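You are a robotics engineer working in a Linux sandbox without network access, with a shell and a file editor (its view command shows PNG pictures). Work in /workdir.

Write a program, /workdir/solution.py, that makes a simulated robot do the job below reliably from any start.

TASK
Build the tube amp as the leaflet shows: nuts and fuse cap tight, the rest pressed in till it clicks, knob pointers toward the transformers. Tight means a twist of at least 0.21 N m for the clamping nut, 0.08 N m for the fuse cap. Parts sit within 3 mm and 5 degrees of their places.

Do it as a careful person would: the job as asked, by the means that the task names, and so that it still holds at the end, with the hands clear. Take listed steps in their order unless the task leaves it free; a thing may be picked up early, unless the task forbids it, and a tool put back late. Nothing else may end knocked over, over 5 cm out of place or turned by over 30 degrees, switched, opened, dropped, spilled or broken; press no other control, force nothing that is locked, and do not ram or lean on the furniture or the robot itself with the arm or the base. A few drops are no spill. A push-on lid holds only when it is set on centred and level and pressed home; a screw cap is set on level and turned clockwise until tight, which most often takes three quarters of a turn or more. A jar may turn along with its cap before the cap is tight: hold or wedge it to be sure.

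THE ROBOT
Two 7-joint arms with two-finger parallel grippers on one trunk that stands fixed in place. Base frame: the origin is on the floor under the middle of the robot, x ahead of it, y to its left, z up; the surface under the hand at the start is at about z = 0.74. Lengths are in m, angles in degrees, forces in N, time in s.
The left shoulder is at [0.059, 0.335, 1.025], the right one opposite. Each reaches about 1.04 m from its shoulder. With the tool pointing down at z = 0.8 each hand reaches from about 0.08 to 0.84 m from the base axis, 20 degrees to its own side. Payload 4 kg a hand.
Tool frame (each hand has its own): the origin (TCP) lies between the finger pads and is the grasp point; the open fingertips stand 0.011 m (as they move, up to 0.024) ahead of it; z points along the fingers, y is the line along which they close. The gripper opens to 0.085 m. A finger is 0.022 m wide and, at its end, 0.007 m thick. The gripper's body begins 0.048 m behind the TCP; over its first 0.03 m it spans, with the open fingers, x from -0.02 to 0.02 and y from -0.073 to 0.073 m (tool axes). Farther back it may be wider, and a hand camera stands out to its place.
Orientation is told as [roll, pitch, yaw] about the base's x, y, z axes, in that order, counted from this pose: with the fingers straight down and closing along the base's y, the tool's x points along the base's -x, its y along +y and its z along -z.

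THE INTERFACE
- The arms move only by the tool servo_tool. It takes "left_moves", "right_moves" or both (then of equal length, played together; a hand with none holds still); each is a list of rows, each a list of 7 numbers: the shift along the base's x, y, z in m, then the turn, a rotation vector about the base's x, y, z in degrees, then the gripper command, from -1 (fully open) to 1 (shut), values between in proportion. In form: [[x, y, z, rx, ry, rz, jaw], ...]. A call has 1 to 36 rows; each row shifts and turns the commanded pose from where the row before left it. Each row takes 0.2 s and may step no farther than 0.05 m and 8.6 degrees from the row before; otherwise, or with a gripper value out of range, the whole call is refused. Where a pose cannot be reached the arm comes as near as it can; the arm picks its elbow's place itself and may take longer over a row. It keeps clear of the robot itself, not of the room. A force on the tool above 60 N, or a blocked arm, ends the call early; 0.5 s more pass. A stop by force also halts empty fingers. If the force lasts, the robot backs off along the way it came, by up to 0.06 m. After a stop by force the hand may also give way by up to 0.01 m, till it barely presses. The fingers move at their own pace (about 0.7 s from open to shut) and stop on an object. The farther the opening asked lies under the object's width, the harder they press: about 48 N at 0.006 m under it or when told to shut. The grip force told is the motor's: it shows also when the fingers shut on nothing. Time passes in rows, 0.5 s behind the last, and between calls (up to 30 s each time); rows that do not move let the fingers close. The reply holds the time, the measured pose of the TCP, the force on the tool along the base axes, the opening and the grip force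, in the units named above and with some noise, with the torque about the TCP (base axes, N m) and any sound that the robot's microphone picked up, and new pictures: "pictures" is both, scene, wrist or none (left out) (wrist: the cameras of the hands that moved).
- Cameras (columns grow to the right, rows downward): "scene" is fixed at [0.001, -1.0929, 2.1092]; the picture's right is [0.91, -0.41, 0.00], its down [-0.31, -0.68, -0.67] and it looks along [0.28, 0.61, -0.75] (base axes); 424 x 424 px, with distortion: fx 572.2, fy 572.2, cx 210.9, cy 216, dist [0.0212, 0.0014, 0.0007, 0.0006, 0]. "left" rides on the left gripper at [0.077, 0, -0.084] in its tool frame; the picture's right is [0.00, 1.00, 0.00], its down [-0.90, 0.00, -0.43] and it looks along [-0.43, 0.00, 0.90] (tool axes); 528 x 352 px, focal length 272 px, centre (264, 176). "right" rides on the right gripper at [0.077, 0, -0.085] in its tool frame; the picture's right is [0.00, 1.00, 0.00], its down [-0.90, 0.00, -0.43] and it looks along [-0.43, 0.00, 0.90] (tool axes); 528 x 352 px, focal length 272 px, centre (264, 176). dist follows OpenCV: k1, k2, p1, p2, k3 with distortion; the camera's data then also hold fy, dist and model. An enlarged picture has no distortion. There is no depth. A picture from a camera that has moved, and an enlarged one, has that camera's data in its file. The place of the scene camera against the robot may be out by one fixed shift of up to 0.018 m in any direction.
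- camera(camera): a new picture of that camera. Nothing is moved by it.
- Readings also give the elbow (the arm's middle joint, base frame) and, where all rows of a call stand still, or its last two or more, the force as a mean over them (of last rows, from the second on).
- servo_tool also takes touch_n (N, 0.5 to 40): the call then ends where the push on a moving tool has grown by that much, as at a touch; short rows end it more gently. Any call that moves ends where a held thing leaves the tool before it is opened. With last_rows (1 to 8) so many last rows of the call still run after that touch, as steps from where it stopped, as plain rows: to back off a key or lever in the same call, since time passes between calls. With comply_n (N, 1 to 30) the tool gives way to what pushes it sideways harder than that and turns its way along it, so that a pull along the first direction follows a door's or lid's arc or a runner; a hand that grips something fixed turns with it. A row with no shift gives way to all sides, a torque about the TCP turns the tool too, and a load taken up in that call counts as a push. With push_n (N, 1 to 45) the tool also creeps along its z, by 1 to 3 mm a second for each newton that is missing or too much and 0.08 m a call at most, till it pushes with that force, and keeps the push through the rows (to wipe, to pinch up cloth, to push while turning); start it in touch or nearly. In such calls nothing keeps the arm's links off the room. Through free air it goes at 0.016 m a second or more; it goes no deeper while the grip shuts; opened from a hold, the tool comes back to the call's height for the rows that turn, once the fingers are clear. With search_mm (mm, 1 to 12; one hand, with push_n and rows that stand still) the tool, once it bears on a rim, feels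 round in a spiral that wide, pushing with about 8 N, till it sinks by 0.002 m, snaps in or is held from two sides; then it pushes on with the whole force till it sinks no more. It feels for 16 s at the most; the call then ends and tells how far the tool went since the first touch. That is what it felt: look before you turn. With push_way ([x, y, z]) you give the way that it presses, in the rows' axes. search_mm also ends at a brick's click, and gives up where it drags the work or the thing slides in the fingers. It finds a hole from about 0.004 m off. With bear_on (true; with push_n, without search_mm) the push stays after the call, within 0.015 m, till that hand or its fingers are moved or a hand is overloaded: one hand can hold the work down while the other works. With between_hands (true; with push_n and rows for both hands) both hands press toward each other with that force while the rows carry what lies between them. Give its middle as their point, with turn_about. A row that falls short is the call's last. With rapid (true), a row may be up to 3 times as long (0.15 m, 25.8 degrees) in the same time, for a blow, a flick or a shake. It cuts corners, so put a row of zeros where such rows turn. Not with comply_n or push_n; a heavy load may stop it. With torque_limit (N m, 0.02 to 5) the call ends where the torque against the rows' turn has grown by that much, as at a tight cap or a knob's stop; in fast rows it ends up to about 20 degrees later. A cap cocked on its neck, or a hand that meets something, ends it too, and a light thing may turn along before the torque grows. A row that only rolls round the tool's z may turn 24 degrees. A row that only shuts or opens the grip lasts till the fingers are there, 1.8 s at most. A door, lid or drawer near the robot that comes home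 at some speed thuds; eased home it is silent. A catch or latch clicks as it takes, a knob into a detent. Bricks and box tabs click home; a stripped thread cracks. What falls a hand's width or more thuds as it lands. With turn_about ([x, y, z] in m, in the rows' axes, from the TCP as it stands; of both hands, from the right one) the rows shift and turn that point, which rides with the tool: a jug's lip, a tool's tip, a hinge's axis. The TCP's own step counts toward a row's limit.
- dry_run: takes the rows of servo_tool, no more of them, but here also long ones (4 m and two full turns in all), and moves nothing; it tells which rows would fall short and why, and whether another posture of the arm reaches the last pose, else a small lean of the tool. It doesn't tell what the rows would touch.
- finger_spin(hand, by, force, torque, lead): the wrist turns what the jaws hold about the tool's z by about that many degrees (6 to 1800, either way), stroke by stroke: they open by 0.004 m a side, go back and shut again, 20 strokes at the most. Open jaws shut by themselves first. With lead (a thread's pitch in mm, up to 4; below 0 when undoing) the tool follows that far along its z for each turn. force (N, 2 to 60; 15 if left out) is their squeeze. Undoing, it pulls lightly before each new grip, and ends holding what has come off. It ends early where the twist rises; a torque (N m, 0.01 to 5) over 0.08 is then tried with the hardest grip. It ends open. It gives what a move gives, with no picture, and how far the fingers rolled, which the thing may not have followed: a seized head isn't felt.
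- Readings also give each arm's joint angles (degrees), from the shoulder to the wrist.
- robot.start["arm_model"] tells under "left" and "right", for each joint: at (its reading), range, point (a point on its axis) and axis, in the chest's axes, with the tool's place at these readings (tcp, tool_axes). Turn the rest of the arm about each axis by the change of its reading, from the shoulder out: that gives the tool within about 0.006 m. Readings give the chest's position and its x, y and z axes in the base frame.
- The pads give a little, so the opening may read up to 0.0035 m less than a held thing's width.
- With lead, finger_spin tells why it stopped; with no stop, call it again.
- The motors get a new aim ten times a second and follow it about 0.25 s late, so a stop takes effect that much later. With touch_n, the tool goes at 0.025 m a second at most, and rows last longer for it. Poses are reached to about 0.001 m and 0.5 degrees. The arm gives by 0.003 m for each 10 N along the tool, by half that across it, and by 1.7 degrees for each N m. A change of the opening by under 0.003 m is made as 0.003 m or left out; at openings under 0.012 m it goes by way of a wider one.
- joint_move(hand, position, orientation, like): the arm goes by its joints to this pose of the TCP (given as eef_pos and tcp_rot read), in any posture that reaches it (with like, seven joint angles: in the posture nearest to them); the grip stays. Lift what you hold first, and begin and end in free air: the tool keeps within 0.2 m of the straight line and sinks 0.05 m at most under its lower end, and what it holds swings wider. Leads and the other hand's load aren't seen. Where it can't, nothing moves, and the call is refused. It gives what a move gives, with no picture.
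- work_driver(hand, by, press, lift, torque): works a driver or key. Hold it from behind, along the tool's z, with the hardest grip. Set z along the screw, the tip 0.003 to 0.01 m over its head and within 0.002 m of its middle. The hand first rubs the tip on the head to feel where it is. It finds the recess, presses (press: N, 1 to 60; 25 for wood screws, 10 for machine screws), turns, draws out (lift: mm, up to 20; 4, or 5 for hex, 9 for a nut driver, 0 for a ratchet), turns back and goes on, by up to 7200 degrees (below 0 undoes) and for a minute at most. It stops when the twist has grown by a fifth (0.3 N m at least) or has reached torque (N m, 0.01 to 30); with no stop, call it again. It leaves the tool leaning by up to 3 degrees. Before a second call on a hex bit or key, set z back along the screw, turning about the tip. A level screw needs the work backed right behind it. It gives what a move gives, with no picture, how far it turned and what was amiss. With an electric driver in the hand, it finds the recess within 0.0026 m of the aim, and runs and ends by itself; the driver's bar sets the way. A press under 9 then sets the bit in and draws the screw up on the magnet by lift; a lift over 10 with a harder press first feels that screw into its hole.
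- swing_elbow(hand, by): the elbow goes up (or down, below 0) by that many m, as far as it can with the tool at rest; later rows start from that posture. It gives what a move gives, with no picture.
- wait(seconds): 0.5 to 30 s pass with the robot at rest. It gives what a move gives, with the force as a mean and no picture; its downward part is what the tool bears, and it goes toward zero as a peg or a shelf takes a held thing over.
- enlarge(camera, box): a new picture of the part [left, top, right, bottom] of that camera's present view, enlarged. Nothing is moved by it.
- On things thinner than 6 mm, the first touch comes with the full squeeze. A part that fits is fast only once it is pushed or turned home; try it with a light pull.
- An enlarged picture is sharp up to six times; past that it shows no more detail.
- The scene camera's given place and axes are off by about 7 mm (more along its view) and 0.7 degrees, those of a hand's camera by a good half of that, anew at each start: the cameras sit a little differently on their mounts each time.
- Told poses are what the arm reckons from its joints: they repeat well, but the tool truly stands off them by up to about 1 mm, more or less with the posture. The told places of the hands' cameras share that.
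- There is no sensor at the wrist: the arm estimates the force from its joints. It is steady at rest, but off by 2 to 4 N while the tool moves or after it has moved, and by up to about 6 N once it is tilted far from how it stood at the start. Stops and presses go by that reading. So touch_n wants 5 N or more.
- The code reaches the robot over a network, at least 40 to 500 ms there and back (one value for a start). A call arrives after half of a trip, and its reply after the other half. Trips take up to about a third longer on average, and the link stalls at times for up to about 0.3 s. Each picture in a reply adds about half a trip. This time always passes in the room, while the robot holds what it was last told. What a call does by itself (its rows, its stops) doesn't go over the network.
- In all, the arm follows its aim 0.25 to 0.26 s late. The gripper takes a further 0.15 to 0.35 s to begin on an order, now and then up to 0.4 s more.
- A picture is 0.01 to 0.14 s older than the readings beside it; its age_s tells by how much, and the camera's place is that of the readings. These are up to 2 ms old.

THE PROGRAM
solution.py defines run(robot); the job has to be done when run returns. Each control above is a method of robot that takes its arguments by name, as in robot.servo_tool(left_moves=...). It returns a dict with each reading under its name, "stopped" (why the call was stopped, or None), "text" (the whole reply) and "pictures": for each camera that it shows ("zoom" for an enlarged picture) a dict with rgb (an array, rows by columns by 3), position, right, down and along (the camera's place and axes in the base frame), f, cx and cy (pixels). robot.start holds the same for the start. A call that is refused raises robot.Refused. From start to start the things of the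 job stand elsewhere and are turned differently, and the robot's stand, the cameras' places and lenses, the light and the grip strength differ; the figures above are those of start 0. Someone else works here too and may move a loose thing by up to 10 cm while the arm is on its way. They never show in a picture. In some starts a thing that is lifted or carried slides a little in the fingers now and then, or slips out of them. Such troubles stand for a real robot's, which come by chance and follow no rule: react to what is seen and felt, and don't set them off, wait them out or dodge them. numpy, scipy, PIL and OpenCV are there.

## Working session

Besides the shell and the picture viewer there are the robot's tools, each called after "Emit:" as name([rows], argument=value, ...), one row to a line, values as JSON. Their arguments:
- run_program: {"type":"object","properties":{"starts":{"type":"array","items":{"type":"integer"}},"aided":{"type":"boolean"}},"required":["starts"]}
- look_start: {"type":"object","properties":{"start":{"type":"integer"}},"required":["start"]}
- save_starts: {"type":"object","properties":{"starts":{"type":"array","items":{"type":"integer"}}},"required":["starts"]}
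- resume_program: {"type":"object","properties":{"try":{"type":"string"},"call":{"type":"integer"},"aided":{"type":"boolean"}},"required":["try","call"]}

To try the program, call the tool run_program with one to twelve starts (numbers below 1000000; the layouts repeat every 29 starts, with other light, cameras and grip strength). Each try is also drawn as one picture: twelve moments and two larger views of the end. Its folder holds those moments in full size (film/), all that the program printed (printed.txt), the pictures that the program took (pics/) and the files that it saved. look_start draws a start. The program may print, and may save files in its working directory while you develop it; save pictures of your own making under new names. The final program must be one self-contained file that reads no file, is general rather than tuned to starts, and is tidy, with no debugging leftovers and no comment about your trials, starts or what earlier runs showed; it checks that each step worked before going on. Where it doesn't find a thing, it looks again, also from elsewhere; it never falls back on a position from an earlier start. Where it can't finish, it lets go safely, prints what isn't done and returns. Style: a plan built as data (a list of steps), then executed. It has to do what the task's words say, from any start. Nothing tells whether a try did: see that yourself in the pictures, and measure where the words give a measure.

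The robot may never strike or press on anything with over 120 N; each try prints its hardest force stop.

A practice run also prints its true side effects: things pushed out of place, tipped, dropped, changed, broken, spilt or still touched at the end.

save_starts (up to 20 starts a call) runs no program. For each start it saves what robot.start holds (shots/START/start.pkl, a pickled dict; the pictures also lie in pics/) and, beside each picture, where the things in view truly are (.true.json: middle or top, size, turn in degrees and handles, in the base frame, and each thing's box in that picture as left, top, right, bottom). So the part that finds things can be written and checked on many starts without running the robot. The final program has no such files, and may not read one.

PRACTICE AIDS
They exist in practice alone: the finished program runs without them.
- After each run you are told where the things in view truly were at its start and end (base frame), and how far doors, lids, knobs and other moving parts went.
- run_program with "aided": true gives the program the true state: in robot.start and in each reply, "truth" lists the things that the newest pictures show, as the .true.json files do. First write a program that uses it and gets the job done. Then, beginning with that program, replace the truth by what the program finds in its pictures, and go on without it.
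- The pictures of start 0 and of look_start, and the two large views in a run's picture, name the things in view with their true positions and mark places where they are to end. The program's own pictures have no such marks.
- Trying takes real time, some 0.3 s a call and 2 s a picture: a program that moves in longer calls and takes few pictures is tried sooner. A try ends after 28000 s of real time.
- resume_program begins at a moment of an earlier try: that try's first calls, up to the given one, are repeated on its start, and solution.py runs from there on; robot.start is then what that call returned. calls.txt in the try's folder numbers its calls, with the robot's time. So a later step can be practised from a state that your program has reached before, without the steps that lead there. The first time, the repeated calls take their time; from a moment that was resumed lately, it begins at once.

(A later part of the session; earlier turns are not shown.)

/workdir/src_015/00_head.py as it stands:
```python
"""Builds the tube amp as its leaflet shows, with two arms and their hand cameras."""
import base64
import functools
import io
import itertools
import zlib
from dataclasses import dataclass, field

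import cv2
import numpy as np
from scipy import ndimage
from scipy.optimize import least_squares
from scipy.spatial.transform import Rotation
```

```bash
cd /workdir && cat src/00_head.py src/10_geometry.py src/20_hand.py src/40_parts.py
```

```text
"""Builds the tube amp as its leaflet shows, with two arms and their hand cameras."""
import base64
import contextlib
import functools
import io
import itertools
import re
import zlib
from dataclasses import dataclass, field, replace

import cv2
import numpy as np
from scipy import ndimage
from scipy.optimize import least_squares
from scipy.spatial.transform import Rotation
# ---------------------------------------------------------------- geometry

MM = 0.001
X, Y, Z = np.eye(3)


def first(items):
    return items[0]


def unit(v):
    v = np.asarray(v, float)
    return v / np.maximum(np.linalg.norm(v, axis=-1, keepdims=True), 1e-12)


def angle(a, b):
    """The angle between two directions, in degrees."""
    return float(np.degrees(np.arccos(np.clip(unit(a) @ unit(b), -1, 1))))


def turn(axis, degrees):
    return cv2.Rodrigues(np.radians(degrees) * unit(axis))[0]


def turn_vector(matrix):
    """A rotation as a vector, in degrees."""
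    return Rotation.from_matrix(matrix).as_rotvec(degrees=True)


def axes(z, x=(1, 0.001, 0.002)):
    """A rotation with the given z axis, and its x axis as near to x as can be."""
    z = unit(z)
    x = unit(np.asarray(x, float) - z * (z @ x))
    return np.column_stack([x, np.cross(z, x), z])


class Pose:
    """A rigid placement: outer point = R @ inner point + p."""

    def __init__(self, p=(0, 0, 0), R=np.eye(3)):
        self.p, self.R = np.array(p, float), np.array(R, float)

    def __matmul__(self, other):
        return Pose(self.outer(other.p), self.R @ other.R)

    def inverse(self):
        return Pose(-self.p @ self.R, self.R.T)

    def outer(self, points):
        return np.asarray(points) @ self.R.T + self.p

    def inner(self, points):
        return (np.asarray(points) - self.p) @ self.R

    def shifted(self, shift):
        return Pose(self.p + shift, self.R)

    def nudged(self, twist):
        """Moved along and about its own axes: a shift in m, then a rotation vector in rad."""
        return self @ Pose(twist[:3], cv2.Rodrigues(np.array(twist[3:6], float))[0])

    def toward(self, other, share):
        spin = np.radians(turn_vector(other.R @ self.R.T)) * share
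        return Pose(self.p + (other.p - self.p) * share, cv2.Rodrigues(spin)[0] @ self.R)

    @property
    def z(self):
        return self.R[:, 2]


class Lathe:
    """A solid of revolution about z.

    Its profile, (radius, height) in mm, starts on the axis below and ends on it above.
    A sharp corner is a visible rim; so is a point on a straight run, where the colour changes.
    """
    CELL, BORDER = 0.2 * MM, 0.012

    def __init__(self, *profile):
        self.profile = np.array(profile, float) * MM
        self.radius = self.profile[:, 0].max()
        self.bottom, self.top = self.profile[:, 1].min(), self.profile[:, 1].max()
        self.middle = Z * (self.bottom + self.top) / 2
        self.reach = np.hypot(self.radius, (self.top - self.bottom) / 2)
        runs = unit(np.diff(self.profile, axis=0))
        self.normals = runs[:, ::-1] * [1, -1]
        bends = (runs[:-1] * runs[1:]).sum(1)
        self.is_rim = (bends < 0.75) | (bends > 0.99999)
        self.origin = np.array([-self.radius, self.bottom]) - self.BORDER
        self.size = np.array([2 * self.radius, self.top - self.bottom]) + 2 * self.BORDER
        solid = np.zeros((self.size[::-1] / self.CELL).astype(int) + 2, np.uint8)
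        section = np.vstack([self.profile, self.profile[::-1] * [-1, 1]])
        cv2.fillPoly(solid, [np.rint((section - self.origin) / self.CELL).astype(np.int32)], 1)
        outside, inside = (cv2.distanceTransform(m, cv2.DIST_L2, 0) for m in (1 - solid, solid))
        self.depths = (outside - np.maximum(inside - 1, 0)) * self.CELL

    def distance(self, points):
        """Signed distance to the surface, below zero inside."""
        r = np.hypot(points[..., 0], points[..., 1]) - self.origin[0]
        z = points[..., 2] - self.origin[1]
        near_r, near_z = np.minimum(r, self.size[0]), np.clip(z, 0, self.size[1])
        cell = ((near_z / self.CELL + 0.5).astype(int), (near_r / self.CELL + 0.5).astype(int))
        return self.depths[cell] + np.hypot(r - near_r, z - near_z)

    def hides(self, points, eye):
        """Which of the points the solid hides from eye."""
        rays = unit(eye - points)
        nearest = ((self.middle - points) * rays).sum(1)
        first = np.maximum(nearest - self.reach, 0.7 * MM)
        last = np.maximum(nearest + self.reach, first)
        steps = first[:, None] + (last - first)[:, None] * np.linspace(0, 1, 24) ** 1.5
        return self.distance(points[:, None] + rays[:, None] * steps[..., None]).min(1) < -0.15 * MM

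    def outline(self, eye, step):
        """Points on the rims and contours as seen from eye, with the direction of the edge."""
        points, tangents = [], []
        away, bearing = np.hypot(eye[0], eye[1]), np.arctan2(eye[1], eye[0])
        level = self.profile[:-1, 0] * self.normals[:, 0]
        level = level - self.normals[:, 1] * (eye[2] - self.profile[:-1, 1])
        for k, (r, z) in enumerate(self.profile[1:-1]):
            phi = np.linspace(0, 2 * np.pi, max(10, int(2 * np.pi * r / step)), endpoint=False)
            if not self.is_rim[k]:
                facing = np.outer(self.normals[k:k + 2, 0], away * np.cos(phi - bearing))
                facing = facing > level[k:k + 2, None]
                phi = phi[facing[0] != facing[1]]
            c, s = np.cos(phi), np.sin(phi)
            points.append(np.column_stack([r * c, r * s, z + 0 * c]))
            tangents.append(np.column_stack([-s, c, 0 * c]))
        for k, (a, b) in enumerate(zip(self.profile, self.profile[1:])):
            count = int(round(np.linalg.norm(b - a) / step))
            if count and abs(level[k]) < self.normals[k, 0] * away:
                r, z = (a + np.outer((np.arange(count) + 0.5) / count, b - a)).T
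                for side in (-1, 1):
                    phi = bearing + side * np.arccos(level[k] / (self.normals[k, 0] * away))
                    out = np.array([np.cos(phi), np.sin(phi), 0])
                    points.append(np.outer(r, out) + np.outer(z, Z))
                    along = unit(out * (b - a)[0] + Z * (b - a)[1])
                    tangents.append(np.tile(along, (count, 1)))
        return np.vstack(points), np.vstack(tangents)


class Glass(Lathe):
    """A solid of revolution that can be seen through."""

    def hides(self, points, eye):
        return np.zeros(len(points), bool)


class Box:
    """A block between two corners, given in mm."""

    def __init__(self, low, high):
        low, high = np.array(low, float) * MM, np.array(high, float) * MM
        self.middle, self.half = (low + high) / 2, abs(high - low) / 2
        self.reach = np.linalg.norm(self.half)

    def distance(self, points):
        beyond = abs(points - self.middle) - self.half
        return np.linalg.norm(np.maximum(beyond, 0), axis=-1) + np.minimum(beyond.max(-1), 0)

    def hides(self, points, eye):
        rays = eye - points + 1e-9
        walls = [(self.middle + side * (self.half - 0.1 * MM) - points) / rays for side in (-1, 1)]
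        enters, leaves = np.minimum(*walls).max(1), np.maximum(*walls).min(1)
        return (enters < leaves) & (leaves > 0) & (enters < 1)

    def outline(self, eye, step):
        points, tangents = [], []
        for k, a, b in itertools.product(range(3), (-1, 1), (-1, 1)):
            count = min(int(2 * self.half[k] / step), 30)
            along = np.outer((np.arange(count) + 0.5) / max(count, 1) * 2 - 1, np.eye(3)[k])
            points.append(self.middle + (along + np.roll([0, a, b], k)) * self.half)
            tangents.append(np.tile(np.eye(3)[k], (count, 1)))
        return np.vstack(points), np.vstack(tangents)


class Ball:
    """A sphere about the origin."""

    def __init__(self, radius):
        self.middle, self.reach = np.zeros(3), radius

    def distance(self, points):
        return np.linalg.norm(points, axis=-1) - self.reach


class Group:
    """Several solids, each with its pose."""

    def __init__(self, members):
        self.members = []
        for shape, pose in members:
            inner = shape.members if isinstance(shape, Group) else [(shape, Pose())]
            self.members += [(solid, pose @ offset) for solid, offset in inner]
        self.middles = np.array([pose.outer(shape.middle) for shape, pose in self.members])
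        self.reaches = np.array([shape.reach for shape, _ in self.members])
        self.middle = self.middles.mean(0)
        self.reach = (np.linalg.norm(self.middles - self.middle, axis=1) + self.reaches).max()

    def distance(self, points, limit=0.03):
        """As for a single solid, but no more than limit, which may differ from point to point."""
        flat = points.reshape(-1, 3)
        result = np.broadcast_to(limit, points.shape[:-1]).astype(float).ravel()
        apart = np.sqrt(abs((flat ** 2).sum(1) - 2 * self.middles @ flat.T
                            + (self.middles ** 2).sum(1)[:, None]))
        near = apart < self.reaches[:, None] + result
        for k in np.flatnonzero(near.any(1)):
            shape, pose = self.members[k]
            which = np.flatnonzero(near[k])
            result[which] = np.minimum(result[which], shape.distance(pose.inner(flat[which])))
        return result.reshape(points.shape[:-1])

    def hides(self, points, eye):
        hidden = np.zeros(len(points), bool)
        aside = ((self.middles - eye) ** 2).sum(1) - (unit(points - eye) @ (self.middles - eye).T) ** 2
        near = aside < self.reaches ** 2
        for k in np.flatnonzero(near.any(0)):
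            shape, pose = self.members[k]
            which = np.flatnonzero(near[:, k] & ~hidden)
            hidden[which] = shape.hides(pose.inner(points[which]), pose.inner(eye))
        return hidden

    def outline(self, eye, step):
        points, tangents = [], []
        for shape, pose in self.members:
            own, along = shape.outline(pose.inner(eye), step)
            points.append(pose.outer(own))
            tangents.append(along @ pose.R.T)
        return np.vstack(points), np.vstack(tangents)
# ---------------------------------------------------------------- the hand

FULL_OPENING = 0.085
PAD_LENGTH, PAD_HALF_WIDTH = 0.0375, 0.011
DOWN = np.diag([-1.0, 1.0, -1.0])       # the tool's axes at no roll, pitch or yaw
CAMERA = Pose([0.076, 0, -0.0845], axes([-0.43, 0, 0.903], Y))
PICTURE, FOCAL = np.array([528, 352]), 272


def fingertip(opening):
    """How far the fingertips stand ahead of the TCP: they swing forward as they close."""
    return np.sqrt(0.0571 ** 2 - (0.0376 - (FULL_OPENING - opening) / 2) ** 2) - 0.032


def finger_poses(opening):
    """The two fingers in the tool frame: origin at the tip of the pad's face, y outward."""
    return [Pose([0, side * opening / 2, fingertip(opening)], np.diag([side, side, 1]))
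            for side in (1, -1)]


FINGER_BLOCKS = [Box((-11.3, 0, -39), (11.3, 8.5, 0.3)), Box((-12, 6, -40), (12, 14, -12)),
                 Box((-20, 0, -100), (20, 32, -38))]


def hand_shadow(opening):
    """The parts of the hand that come into its own camera's view."""
    return Group((block, pose) for pose in finger_poses(opening) for block in FINGER_BLOCKS)


def balls(xs, ys, zs, radius):
    """Balls at all combinations of these coordinates, as rows of x, y, z and radius; given in mm."""
    return np.array(list(itertools.product(xs, ys, zs, [radius]))) * MM


def carried(spheres, pose):
    return np.column_stack([pose.outer(spheres[:, :3]), spheres[:, 3]])


FINGER_BALLS = np.vstack([
    balls(np.linspace(-11, 11, 7), [0, 7], [0], 0), balls([-7.5, 0, 7.5], [3.6], [-5, -12, -20, -30], 3.6),
    balls([-3, 3], [8.5], [-11, -20, -30], 5), balls([-7, 7], [9, 18], [-46], 8),
    balls([-7, 7], [25], [-52], 9)])
BODY_BALLS = np.vstack([
    balls([0], [0], [-68], 20), balls([0], [-22, 22], [-80], 21), balls([-8, 8], [-56, 56], [-72], 14),
    balls([0], [0], [-122, -160, -200, -240], 44), balls([0], [0], [-280, -310], 58),
    balls([-42], [0], [-100], 28), balls([52], [0], [-115], 16), balls([79], [0], [-99], 25),
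    balls([60], [-30, 0, 30], [-153], 28)])


@functools.lru_cache(maxsize=None)
def hand_balls(opening):
    """The room that the hand takes up, in the tool frame."""
    return np.vstack([carried(FINGER_BALLS, pose) for pose in finger_poses(opening)] + [BODY_BALLS])


def clearance(obstacles, spheres, limit=0.03):
    """The gap between balls and a Group, up to limit; one for each set along the leading axes."""
    radii = spheres[..., 3]
    return np.minimum((obstacles.distance(spheres[..., :3], limit + radii) - radii).min(-1), limit)
# ---------------------------------------------------------------- the parts and the bench

def solids(*shapes):
    return Group((shape, Pose()) for shape in shapes)


def cylinder(radius, low, high, make=Lathe):
    return make((0, low), (radius, low), (radius, high), (0, high))


def place(x, y, z=0.0):
    """A pose at a point given in mm."""
    return Pose(np.array([x, y, z]) * MM)


@dataclass(eq=False)
class Kind:
    """A kind of part. Its frame lies in its middle, with z up when it is mounted."""
    name: str
    widths: tuple           # across the faces that the fingers take, in mm: along y, then along x
    waist: tuple            # from where to where along z those faces run, in mm
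    body: object
    look: object = None     # what a camera sees of it, where that is not its body
    symmetry: int = 0       # how many turns about z look alike; 0 for a round part

    def __post_init__(self):
        self.look = self.look or self.body
        points = self.body.outline(X, 6 * MM)[0]
        self.skin = np.column_stack([points, np.zeros(len(points))])
        self.bottom, self.top = points[:, 2].min(), points[:, 2].max()


TRANSFORMER = Kind("ring transformer", (53.6,), (-8.8, 8.8), Lathe(
    (8.7, 0), (8.7, -10.3), (10.8, -13.2), (22.8, -13.2), (26.8, -8.8), (26.8, -5), (26.8, 5),
    (26.8, 8.8), (22.8, 13.2), (10.8, 13.2), (8.7, 10.3), (8.7, 0)))
FUSE = Kind("fuse", (6,), (-16, 16), Lathe((0, -16), (3, -16), (3, -10.2), (3, 10.2), (3, 16), (0, 16)))
NUT = Kind("clamping nut", (29.4,), (-7.9, 6.9), Lathe(
    (3.1, 0), (3.1, -7.9), (13.4, -7.9), (13.4, -3.8), (14.7, -2.6), (14.7, 6.9), (13.9, 7.9),
    (3.1, 7.9), (3.1, 0)))
CAP = Kind("fuse cap", (24.6,), (-12.9, 11), Lathe(
    (0, 6), (6.9, 6), (6.9, -12.9), (12.3, -12.9), (12.3, 11), (10.8, 13), (0, 13)))
CAPACITOR = Kind("can capacitor", (27.8,), (-23, 23), Lathe(
    (0, -24), (12.9, -24), (13.9, -23.2), (13.9, -10.4), (13.9, 23.1), (12.9, 23.9), (11.4, 23.9),
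    (0, 23.9)))
JEWEL = Kind("lamp jewel", (15.8,), (-8, 2.4), Lathe(
    (0, 0.5), (4.3, 0.5), (4.3, -8), (7.9, -8), (7.9, 2.4), (6.6, 5.5), (4.3, 7.5), (0, 8.2)))
LINK_PIN = Lathe((0, -13.8), (1.4, -13.2), (2, -11.8), (2, -2), (0, -2))
LINK = Kind("bridging link", (30, 12), (-3, 14.7), Group(
    [(Box((-5.9, -14.5, -2.8), (5.9, 14.5, 14.7)), Pose())]
    + [(LINK_PIN, place(0, y)) for y in (-9.5, 9.5)]), symmetry=2)
KNOB_BODY = Lathe((0, 2), (3.1, 2), (3.1, -9.9), (13.6, -9.9), (13.6, 7.7), (11.7, 10), (0, 10))
POINTER = Box((0.2, -1.15, 9.5), (11.7, 1.15, 10.1))
KNOB = Kind("pointer knob", (27.2,), (-9.9, 7.7), KNOB_BODY, solids(KNOB_BODY, POINTER), symmetry=1)
SMALL_TUBE = Kind(
    "small tube", (20.6,), (-20, 18),
    Lathe((0, -27), (6, -27), (6, -20), (10.3, -20), (10.3, 18), (5.3, 25.2), (0, 27)),
    solids(Glass((5, -19.4), (10.1, -19.4), (10.1, 18), (8, 22.2), (5.4, 25), (0, 27.2)),
           Lathe((0, -8.3), (7.5, -8.2), (6.2, -7.8), (6.2, 10.2), (7.5, 10.6), (0, 10.7)),
           Lathe((0, 18), (10, 18), (5.3, 25.1), (0, 25.2)), cylinder(5.7, -26.3, -19.9, Glass)))
SHIELD = Kind("tube shield", (27.6,), (-29, 29), Lathe(
    (5, 28.4), (12.6, 28.4), (12.6, -29.3), (13.8, -29.3), (13.8, 29.3), (5, 29.3), (5, 28.4)))
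POWER_TUBE = Kind(
    "power tube", (29,), (-31, 31),
    Lathe((0, -41.5), (9.3, -41.5), (9.3, -31.5), (14.9, -31.5), (14.9, -14.7), (14.5, -14),
          (14.5, 31.3), (10.7, 38.6), (4.2, 41.4), (0, 41.6)),
    solids(Glass((14.4, -14.5), (14.4, 31.3), (10.7, 38.6), (4.2, 41.4), (0, 41.7)),
           cylinder(14.8, -31.4, -14.6), cylinder(8.7, -40.8, -31.6, Glass),
           Lathe((0, -5), (11, -4.9), (8.7, -4.5), (8.7, 24.4), (11, 24.8), (0, 24.9)),
           Lathe((0, 31.3), (14.2, 31.3), (10.7, 38.5), (0, 38.6))))
RECTIFIER = Kind(
    "rectifier tube", (38.2,), (2, 19),
    Lathe((0, -48), (9.3, -48), (9.3, -38), (14.9, -38), (14.9, -21.3), (14.1, -20.5), (19.1, 10.5),
          (15.8, 26.8), (9.8, 45), (4.4, 47.8), (0, 48)),
    solids(Glass((14, -21), (19.1, 10.5), (15.8, 26.8), (9.8, 45), (4.4, 47.8), (0, 48.1)),
           cylinder(14.8, -38.1, -21.3), cylinder(8.7, -47.4, -38.2, Glass),
           Lathe((0, -2.5), (11.9, -2.4), (9.4, -2), (9.4, 22), (11.9, 22.4), (0, 22.5)),
           Lathe((0, 37), (10, 37), (6.7, 45.3), (0, 45.4))))
KINDS = [TRANSFORMER, FUSE, NUT, CAP, CAPACITOR, JEWEL, LINK, KNOB, SMALL_TUBE, SHIELD, POWER_TUBE,
         RECTIFIER]
REVERSIBLE = [TRANSFORMER, FUSE]        # alike at both ends
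SLENDER = [FUSE, CAPACITOR, LINK, SMALL_TUBE, SHIELD, POWER_TUBE, RECTIFIER]


def socket(radius, height, bore, disc):
    return Lathe((0, -0.6), (radius, -0.1), (radius, height), (bore, height), (bore, -0.3),
                 (disc, -0.3), (0, -0.3))


def pair(x, y):
    return [place(x, y), place(x, -y)]


# The chassis frame lies in the middle of its top plate: x toward the transformers, y to the left.
STUDS, CAN_RINGS, OCTALS = pair(50, 105), pair(56, 45), pair(-4, 66)
NOVALS, SHAFTS = pair(-56, 47), pair(-54, 112)
HOLDER, MIDDLE_OCTAL, LAMP_POST, LINK_JACK = place(60, 0), place(-2, 0), place(-60, 0), place(-6, -116)
CHASSIS = Group(
    [(shape, pose) for shape, poses in [
        (Lathe((0, 0), (8.2, 0), (8.2, 11.7), (2.9, 16.3), (2.9, 36.6), (0, 36.6)), STUDS),
        (socket(17.2, 9.8, 15.4, 10.3), CAN_RINGS),
        (socket(16.3, 10.4, 11.1, 7.1), OCTALS + [MIDDLE_OCTAL]),
        (socket(10.9, 6.9, 6.6, 4.7), NOVALS),
        (Lathe((0, 0), (6.8, 0), (6.8, 16.9), (3.4, 16.9), (3.4, 1), (0, 1)), [HOLDER]),
        (cylinder(2.9, 0, 11.6), SHAFTS),
        (cylinder(4.2, 0, 7.2), [LAMP_POST]),
        (Box((-7.3, -16.8, 0), (7.3, 16.8, 11.6)), [LINK_JACK]),
        (cylinder(2.3, 11.5, 11.7), [LINK_JACK @ hole for hole in pair(0, 9.5)]),
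        (Box((-82, -136.9, -2), (82, 136.9, 0)), [Pose()]),
        (Box((-89.4, -144.2, -45), (89.4, 144.2, -2)), [Pose()])] for pose in poses])
MAT_LEVEL, TABLE_LEVEL = -48 * MM, -60 * MM
FLOORS = solids(Box((-190, -360, -60), (130, 360, -48)), Box((-240, -900, -100), (600, 900, -60)))
FITTINGS = solids(                                          # racks and cleats on the mat
    Box((0, 174.6, -48), (30, 349.2, -36.3)), Box((69, 174.6, -48), (111, 349.2, -36.3)),
    Box((3, -250, -48), (27, -200, -36.3)),
    Box((-103, -45, -48), (103, 45, -40)), Box((-30, -158, -48), (30, 158, -40)))
SURROUNDINGS = solids(                                      # the walls, a cloth, other work
    Box((-900, 575, -100), (600, 700, 1200)), Box((440, -900, -100), (600, 700, 1200)),
    Box((30, -510, -60), (200, -380, -15)), Box((-240, -900, -60), (440, -560, 100)))

# The leaflet's frame lies in the middle of its lower edge, with z up the sheet and x into it.
LEAFLET_LEAN = turn(Y, 30)
LEAFLET = Box((0, -210, 5), (1, 210, 302))
LEAFLET_LINES = solids(LEAFLET, *(Box((0, y, z), (0.1, y + 100.5, z + 87))
                                  for y in (-201, -100.5, 0, 100.5) for z in (12, 99, 186)))
LEAFLET_STAND = Box((0, -213, 0), (120, 213, 305))


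# ---------------------------------------------------------------- the plan

@dataclass
class Step:
    """One part to mount. Heights are in mm above the plate."""
    kind: Kind
    socket: Pose
    action: str             # lay, press or screw
    height: float           # of the mounted part's underside
    rim: float              # of the edge on which it may catch on its way there
    peak: float = 0.0       # of anything taller that it has to pass over
    torque: float = 0.0     # that counts as tight, in N m
    slack: float = 0.0      # how far above its seat the fingers may have to let go

    @property
    def seat(self):
        return self.socket.shifted(Z * (self.height * MM - self.kind.bottom))


PLAN = [
    Step(FUSE, HOLDER, "lay", 0, 16.9),
    *(Step(TRANSFORMER, stud, "lay", 0, 11.7, peak=36.6) for stud in STUDS),
    Step(CAP, HOLDER, "screw", 10.1, 16.9, peak=32, torque=0.08),
    *(Step(NUT, stud, "screw", 26.1, 36.6, torque=0.21) for stud in STUDS),
    *(Step(CAPACITOR, ring, "press", 0, 9.8) for ring in CAN_RINGS),
    Step(JEWEL, LAMP_POST, "press", 0, 7.2, slack=3.5),
    Step(LINK, LINK_JACK, "press", 0.8, 11.6),
    *(Step(KNOB, shaft, "press", 2.1, 11.6) for shaft in SHAFTS),
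    *(Step(SMALL_TUBE, noval, "press", 1, 6.9) for noval in NOVALS),
    *(Step(SHIELD, noval, "press", 0, 6.9, peak=55) for noval in NOVALS),
    *(Step(POWER_TUBE, octal, "press", 1.2, 10.4) for octal in OCTALS),
    Step(RECTIFIER, MIDDLE_OCTAL, "press", 0.9, 10.4),
]
NEEDED = [step.kind for step in PLAN]
PRESSED = [step.kind for step in PLAN if step.action == "press"]
```

```bash
cd /workdir && cat src/50_arm.py src/70_bench.py
```

```text
# ---------------------------------------------------------------- the arms

JOINT_LIMITS = np.array([175, 126, 175, 145, 175, 117, 175])
UPPER_ARM, FOREARM, WRIST_TO_TCP, LINK_RADIUS = 0.4208, 0.3143, 0.3095, 0.07
SWIVELS = np.arange(-90, 91, 10)        # the elbow's way round, from straight up to the outside
JOINT_GIVE, TOOL_GIVE = 1.05e-3, 0.3 * MM       # in rad per N m, and in m per N
STILL = np.zeros(6)
HALF_TURN = np.diag([-1.0, -1.0, 1.0])


def euler_zyz(matrices, sign):
    """The z-y-z angles of each rotation, with that sign for the middle one."""
    m = matrices * sign
    return np.degrees([np.arctan2(m[:, 1, 2], m[:, 0, 2]),
                       np.arccos(np.clip(matrices[:, 2, 2], -1, 1)) * sign,
                       np.arctan2(m[:, 2, 1], -m[:, 2, 0])]).T


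class Linkage:
    """An arm's kinematics, good to about a centimetre: enough to choose postures by."""

    def __init__(self, shoulder, sign):
        self.shoulder, self.sign = shoulder, sign
        self.signs = np.array([-sign, 1, sign, 1, sign, 1, sign])

    def links(self, postures):
        """The elbow, the wrist and the tool's axes at each posture."""
        angles = np.radians(postures * self.signs)
        upper = Rotation.from_euler("ZYZ", angles[:, :3]).as_matrix()
        fore = upper @ Rotation.from_rotvec(np.outer(angles[:, 3], Y)).as_matrix()
        tool = fore @ Rotation.from_euler("ZYZ", angles[:, 4:]).as_matrix() @ HALF_TURN
        elbow = self.shoulder + UPPER_ARM * upper[:, :, 2]
        return elbow, elbow + FOREARM * fore[:, :, 2], tool

    def tools(self, postures):
        _, wrists, tools = self.links(postures)
        return [Pose(wrist + WRIST_TO_TCP * tool[:, 2], tool) for wrist, tool in zip(wrists, tools)]

    def balls(self, postures):
        """The room that the upper arm and the forearm take up at each posture."""
        elbow, wrist, _ = self.links(postures)
        points = [self.shoulder + (elbow - self.shoulder) * k for k in (0.5, 0.75, 1)]
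        points += [elbow + (wrist - elbow) * k for k in (0.25, 0.5, 0.75, 1)]
        return np.dstack([np.stack(points, 1), np.full((len(elbow), len(points)), LINK_RADIUS)])

    def rounded(self, tool):
        """A tool pose to the centimetre, rather toward the middle of the reach."""
        span = tool.p - WRIST_TO_TCP * tool.z - self.shoulder
        return Pose((tool.p - 0.035 * (span - 0.5 * unit(span))).round(2), tool.R)

    def postures(self, tool):
        """Joint angles for a tool pose, at each swivel, twice over; None if it is out of reach."""
        span = tool.p - WRIST_TO_TCP * tool.z - self.shoulder
        length = np.linalg.norm(span)
        if not 0.25 < length < UPPER_ARM + FOREARM - 0.006:
            return None
        up, outward, ahead = axes(span, Z).T
        along = (UPPER_ARM ** 2 - FOREARM ** 2 + length ** 2) / (2 * length)
        swivel = np.radians(SWIVELS)[:, None]
        aside = np.cos(swivel) * up - np.sin(swivel) * outward * self.sign
        upper = (along * ahead + np.sqrt(UPPER_ARM ** 2 - along ** 2) * aside) / UPPER_ARM
        fore = (span - UPPER_ARM * upper) / FOREARM
        hinge = unit(np.cross(upper, fore))
        upper_axes, fore_axes = (np.stack([np.cross(hinge, z), hinge, z], 2) for z in (upper, fore))
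        bend = np.full((len(SWIVELS), 1), angle(upper[0], fore[0]))
        wrist = euler_zyz(fore_axes.transpose(0, 2, 1) @ tool.R @ HALF_TURN, 1)
        branches = [np.hstack([euler_zyz(upper_axes, sign), bend, wrist]) for sign in (1, -1)]
        return np.vstack(branches) * self.signs

    @staticmethod
    def strain(postures):
        """A cost for each posture from postures(): near a limit, stretched, or with the elbow down."""
        margin = (JOINT_LIMITS - abs(postures)).min(1)
        cost = np.maximum(25 - margin, 0) ** 2 / 150 + np.maximum(30 - postures[:, 3], 0) / 10
        cost += np.tile((SWIVELS - 10) / 60, 2) ** 2 + np.maximum(15 - postures[:, 5], 0) / 20
        return np.where(margin > 4, cost, np.inf)

    def give(self, posture):
        """How the tool yields to one newton along each base axis: a shift in m, a turn in rad."""
        here, *moved = self.tools(posture + np.eye(8, 7, -1))
        rates = np.array([[*np.degrees(tool.p - here.p), *turn_vector(tool.R @ here.R.T)] for tool in moved])
        return JOINT_GIVE * rates.T @ rates[:, :3] + TOOL_GIVE * np.eye(6, 3)


class Trouble(Exception):
    """Something did not go as it should."""


class Refusal(Trouble):
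    """A move cannot be made."""


class Arm:
    """One arm, with its gripper and its camera."""

    def __init__(self, robot, side):
        self.robot, self.side = robot, side
        self.sign = 1 if side == "left" else -1
        chest = np.array(robot.start["chest position"])
        self.linkage = Linkage(chest + [0.06, 0.33 * self.sign, 0], self.sign)
        self.mount = Pose()         # where the camera truly sits against its told place
        self.chassis = None         # where this arm sees the chassis
        self.jaw = -1.0
        self.load = None            # the part in the fingers, with its pose in the tool frame
        self.load_width = 0.0
        self.sounds = []            # a snap as a part clicks home, a pop as it comes out
        self.read(robot.start)
        self.aim = self.tool

    def listen(self, reply):
        self.sounds += re.findall("snap|pop", "".join(re.findall("heard:.*", reply["text"])))

    def read(self, reply, may_stop=False):
        turned = Rotation.from_euler("xyz", reply[self.side + "_tcp_rot"], degrees=True)
        self.tool = Pose(reply[self.side + "_eef_pos"], turned.as_matrix() @ DOWN)
        self.joints = np.array(reply[self.side + "_joint angles"])
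        self.opening = reply[self.side + "_width"]
        self.force = np.array(reply[self.side + "_force"])
        self.stopped = reply["stopped"]
        self.listen(reply)
        if self.stopped:
            self.aim = self.tool
        if self.load and self.opening < self.load_width - 3.5 * MM:
            self.load = None
            raise Trouble("it slipped out of the fingers")
        if self.stopped and (not may_stop or "passed its limit" in self.stopped):
            raise Trouble(self.stopped)

    def balls(self):
        """The room that the hand and its load take up, in the tool frame."""
        spheres = hand_balls(round(self.opening, 3))
        if self.load is None:
            return spheres
        return np.vstack([spheres, carried(self.load.kind.skin, self.load.pose)])

    def carrying(self, pose):
        """The tool pose at which the load has that pose."""
        return pose @ self.load.pose.inverse()

    def rows(self, rows, **options):
        """Runs rows of shifts and turns; tells whether they ran out, or one of the options ended them."""
        rows = [[*map(float, row), self.jaw] for row in rows]
        for first in range(0, len(rows), 36):
            moves = {self.side + "_moves": rows[first:first + 36]}
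            self.read(self.robot.servo_tool(**moves, **options), may_stop=bool(options))
            if self.stopped:
                return False
        return True

    def slide(self, goal, step=0.02, rest=0, **options):
        """Moves the tool straight to goal and lets it rest for so many rows."""
        change = np.concatenate([goal.p - self.aim.p, turn_vector(goal.R @ self.aim.R.T)])
        count = int(max(np.linalg.norm(change[:3]) / step, np.linalg.norm(change[3:]) / 7)) + 1
        self.aim = goal
        return self.rows([change / count] * count + [STILL] * rest, **options)

    def lower(self, goal, beyond=3 * MM):
        """Goes down to goal, or that much farther, till it touches; it starts at rest above it."""
        aside = (self.aim.p - self.tool.p) * [1, 1, 0]
        self.slide(goal.shifted(aside - beyond * Z), 0.004, rest=2, touch_n=7)

    def swing(self, goal, posture, splits=2):
        """Moves by the joints; a move that is refused is tried in halves."""
        angles = Rotation.from_matrix(goal.R @ DOWN).as_euler("xyz", degrees=True)
        try:
            reply = self.robot.joint_move(hand=self.side, position=goal.p.tolist(),
                                          orientation=angles.tolist(), like=posture.tolist())
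        except self.robot.Refused as reason:
            if not splits:
                raise Refusal(f"the {self.side} arm cannot go there: {reason}") from None
            halfway = (self.joints + posture) / 2
            self.swing(self.linkage.tools(halfway[None])[0], halfway, splits - 1)
            self.swing(goal, posture, splits - 1)
        else:
            self.aim = goal
            self.read(reply)

    def grip(self, opening):
        self.jaw = float(np.clip(1 - 2 * opening / FULL_OPENING, -1, 1))
        self.rows([STILL])

    def rest(self):
        self.read(self.robot.wait(seconds=0.5))

    def press(self, force, floor):
        """Bears straight down, harder and harder, till a click, that force or the height floor."""
        start, free, heard = self.aim, self.force[2], len(self.sounds)
        give, push = self.linkage.give(self.joints)[:, 2], 0

        def bear(newtons, rest):
            place = np.append(start.p[:2], self.tool.p[2]) - give[:3] * newtons
            self.slide(Pose(place, cv2.Rodrigues(-give[3:] * newtons)[0] @ start.R), 0.004, rest)

        for _ in range(10):
            push, before = min(push + 12, force), self.tool.p[2]
            bear(push, 2)
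            push = max(push - (before - self.tool.p[2]) / give[2], self.force[2] - free - 3)
            if "snap" in self.sounds[heard:] or push > force - 1.5 or self.tool.p[2] < floor:
                break
        bear(0, 1)

    def search(self):
        """Feels round for the hole under the held part, then takes off the push that is left."""
        free, attitude = self.force, self.aim.R
        self.rows([STILL] * 5, push_n=10, search_mm=4, push_way=[0, 0, -1])
        for _ in range(6):
            felt = self.force - free
            if np.linalg.norm(felt) < 3.5:
                break
            ease = self.linkage.give(self.joints)[:3] @ felt
            self.rows([np.append(ease / 3, [0, 0, 0])] * 3 + [STILL] * 2)
        self.aim = Pose(self.tool.p, self.aim.R)
        self.slide(Pose(self.tool.p, attitude), rest=1)

    def screw(self, torque):
        """Turns what is between the fingers clockwise for a while; tells whether it took that torque."""
        self.read(self.robot.finger_spin(hand=self.side, by=1440, force=25, torque=torque, lead=1), True)
        self.aim, self.jaw = self.tool, 1 - 2 * self.opening / FULL_OPENING
        return "rose to the torque" in (self.stopped or "")

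    def sees(self, target, radius=0.0):
        """Whether a level disc round target is in the camera's view, clear of the fingers."""
        points = self.tool.inner(target + radius * np.array([X, Y, -X, -Y]))
        local = (CAMERA @ self.mount).inner(points)
        inside = (FOCAL * abs(local[:, :2]) < PICTURE / 2 * local[:, 2:]).all()
        return inside and not hand_shadow(self.opening).hides(points, CAMERA.p).any()

    def photo(self, target=None, span=None):
        """A picture; with a target, enlarged so that its height takes in span there."""
        if target is None:
            reply, name = self.robot.camera(camera=self.side), self.side
        else:
            local = (self.tool @ CAMERA @ self.mount).inner(target)
            half = np.clip(FOCAL * span / 2 / local[2] / PICTURE[1], 1 / 12, 0.5) * PICTURE
            centre = np.clip(PICTURE / 2 + FOCAL * local[:2] / local[2], half, PICTURE - half)
            box = np.rint([*(centre - half), *(centre + half)]).astype(int).tolist()
            reply, name = self.robot.enlarge(camera=self.side, box=box), "zoom"
        self.listen(reply)
        return Picture(reply["pictures"][name], self.side, self.tool, self.opening, self.mount, target)
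# ---------------------------------------------------------------- the bench, and ways through it

PARKED = np.array([0.0, -15, 0, 60, 0, 60, 0])      # the posture of the arm that is not at work
APPROACH, LIFT, RETREAT = 0.08, 0.07, 0.06          # the straight ways to a part, up with it and back
ROBOT_STAND = solids(Box((-200, -450, -600), (130, 450, -270)), Box((-120, -60, -300), (40, 60, 800)),
                     *(Box((5, y - 55, -300), (115, y + 55, 60)) for y in (-330, 330)))


class Bench:
    """What is known of the room, with the two arms in it. One arm works at a time."""

    def __init__(self, robot):
        self.arms = [Arm(robot, "left"), Arm(robot, "right")]
        self.chest = Pose(robot.start["chest position"])
        self.active = None
        self.frame = Pose([0.45, -0.1, 0.8])        # a wary guess, till the chassis is found
        self.leaflet = None
        self.loose, self.mounted = [], []
        self.failed = []                            # tool poses that did not work in this step

    def other(self, arm):
        return self.arms[self.arms[0] is arm]

    def heard(self, sound):
        return sum(arm.sounds.count(sound) for arm in self.arms)

    def missing(self, kind):
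        """How many more parts of a kind the plan needs than are known."""
        return NEEDED.count(kind) - sum(part.kind is kind for part in self.loose + self.mounted)

    def surroundings(self):
        if self.leaflet is None:
            stands = [self.frame @ place(150, y, -60) for y in (-140, 140)]
        else:
            stands = [self.leaflet]
        return Group([(FLOORS, self.frame), (SURROUNDINGS, self.frame), (ROBOT_STAND, self.chest)]
                     + [(LEAFLET_STAND, stand @ Pose(R=LEAFLET_LEAN)) for stand in stands])

    def fixtures(self):
        """The chassis with what is mounted on it, and the racks."""
        return Group([(CHASSIS, self.frame), (FITTINGS, self.frame)]
                     + [(part.kind.body, part.pose) for part in self.mounted])

    def obstacles(self, without=()):
        """All that a hand can meet."""
        return Group([(self.surroundings(), Pose()), (self.fixtures(), Pose())]
                     + [(part.kind.body, part.pose) for part in self.loose if part not in without])

    @contextlib.contextmanager
    def trying(self, *tools):
        """Remembers these tool poses if something goes wrong."""
        try:
            yield
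        except Trouble:
            self.failed += tools
            raise

    def bad_luck(self, tool):
        """A cost for a tool pose that is like one at which something went wrong."""
        return sum(8 * np.exp(-np.sum((failed.R - tool.R) ** 2) / 0.6) for failed in self.failed
                   if np.linalg.norm(failed.p - tool.p) < 0.025)

    def rise(self, kind, goal):
        """How far above its goal a part is brought, so that it clears what stands around."""
        if goal.p[2] + kind.bottom < self.frame.p[2] - 0.02:
            return LIFT
        top = max([part.pose.p[2] + part.kind.top for part in self.mounted] + [self.frame.p[2] + 0.037])
        return round(top + 0.02 - goal.p[2] - kind.bottom, 3)

    def room(self, arm, other_posture=PARKED):
        """All that an arm's links can meet."""
        linkage, posture = self.other(arm).linkage, other_posture[None]
        hand = carried(BODY_BALLS[BODY_BALLS[:, 3] > 0.02], linkage.tools(posture)[0])
        spheres = np.vstack([linkage.balls(posture)[0], hand])
        return Group([(self.surroundings(), Pose())] + [(Ball(r), Pose(p)) for *p, r in spheres])

    @staticmethod
    def postures(arm, tools, room):
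        """Postures at the first tool pose from which the others are in easy reach, with costs."""
        families = [arm.linkage.postures(tool) for tool in tools]
        if any(family is None for family in families):
            return np.zeros((0, 7)), np.zeros(0)
        families = np.array(families)
        spheres = arm.linkage.balls(families[:, :len(SWIVELS)].reshape(-1, 7))
        spheres = spheres.reshape(len(tools), len(SWIVELS), -1, 4)
        hands = np.array([tool.outer(-0.1 * Z) for tool in tools])[:, None, None]
        to_hand = np.linalg.norm(spheres[:, :, :2, :3] - hands, axis=3).min(2) - 0.15
        gaps = np.tile(np.minimum(clearance(room, spheres, 0.05), to_hand).min(0), 2)
        change = abs(families - families[0]).max((0, 2))
        costs = np.max([Linkage.strain(family) for family in families], 0)
        costs += np.where(gaps > 0.015, (0.05 - gaps) * 50, np.inf)
        costs += np.where(change < 50, np.maximum(change - 25, 0) / 15, np.inf)
        return families[0][costs < np.inf], costs[costs < np.inf]

    @staticmethod
    def nearest(options, start):
        """The best of those postures for an arm that comes from start, with its cost."""
        postures, costs = options
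        if len(costs) == 0:
            return None, np.inf
        change = abs(postures - start)
        costs = costs + change.max(1) / 150 + change[:, :6].sum(1) / 400
        return postures[costs.argmin()], costs.min()

    def route(self, arm, start, goal, obstacles, room, error=np.zeros(3), detours=3):
        """Postures that lead from start to goal in the clear; None if none are found.

        error is how far the tool truly is from where the linkage puts it at start.
        """
        shares = np.linspace(0, 1, int(abs(goal - start).max() / 2.5) + 3)[:, None]
        path = start + (goal - start) * shares
        tools = [tool.shifted(error * (1 - s)) for tool, s in zip(arm.linkage.tools(path), shares)]
        hand = arm.balls()
        gaps = np.minimum(clearance(obstacles, np.array([carried(hand, tool) for tool in tools])),
                          clearance(room, arm.linkage.balls(path)))
        places = np.array([tool.p for tool in tools])
        ends = [gaps[k] + 0.2 * np.linalg.norm(places - places[k], axis=1) for k in (0, -1)]
        lack = np.minimum(np.minimum(*ends), 0.025) - 2 * MM - gaps
        if lack.max() <= 0:
            bow = np.linalg.norm(places - places[0] - (places[-1] - places[0]) * shares, axis=1)
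            if bow.max() < 0.14 and places[:, 2].min() > places[[0, -1], 2].min() - 0.03:
                return [goal]
            vias, detours = [path[len(path) // 2]], detours + 1
        elif detours:
            k = lack.argmax()
            away = np.clip(self.frame.p + [-0.08, 0, 0] - places[k], -0.1, 0.1) * [1, 1, 0]
            vias = [self.nearest(self.postures(arm, [tools[k].shifted(shift)], room), path[k])[0]
                    for shift in (0.08 * Z, away + 0.15 * Z)]
        else:
            return None
        for via in vias:
            if via is None or clearance(obstacles, carried(hand, arm.linkage.tools(via[None])[0])) < 0.01:
                continue
            first = self.route(arm, start, via, obstacles, room, error, detours - 1)
            second = first and self.route(arm, via, goal, obstacles, room, detours=detours - 1)
            if second:
                return first + second
        return None

    def follow(self, arm, goal, posture, roundabout=False):
        """Takes an arm to a posture along a clear route."""
        room = self.room(arm, self.other(arm).joints)
        obstacles = Group([(self.obstacles(), Pose())]
                          + [member for member in room.members if isinstance(member[0], Ball)])
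        error = arm.tool.p - arm.linkage.tools(arm.joints[None])[0].p
        route = None if roundabout else self.route(arm, arm.joints, posture, obstacles, room, error)
        if route is None:
            high = np.append(PARKED[:6], (arm.joints[6] + posture[6]) / 2)
            legs = [self.route(arm, arm.joints, high, obstacles, room, error),
                    self.route(arm, high, posture, obstacles, room)]
            if not all(legs):
                raise Refusal(f"there is no clear way for the {arm.side} arm")
            route, roundabout = legs[0] + legs[1], True
        try:
            for via in route[:-1]:
                arm.swing(arm.linkage.tools(via[None])[0], via)
            arm.swing(goal, posture)
        except Refusal:
            if roundabout:
                raise
            self.follow(arm, goal, posture, roundabout=True)

    def park(self, arm):
        if abs(arm.joints - PARKED)[[1, 3, 5]].max() > 12:
            posture = np.append(PARKED[:6], np.clip(arm.joints[6], -150, 150))
            self.follow(arm, arm.linkage.tools(posture[None])[0], posture)

    def travel(self, arm, tools, posture=None):
        """Takes an arm to the first tool pose, in a posture that serves for the others too."""
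        self.park(self.other(arm))
        self.active = arm
        if posture is None:
            posture, _ = self.nearest(self.postures(arm, tools, self.room(arm)), arm.joints)
        with self.trying(*tools[:2]):
            if posture is None:
                raise Refusal(f"that is out of the {arm.side} arm's reach")
            self.follow(arm, tools[0], posture)
```

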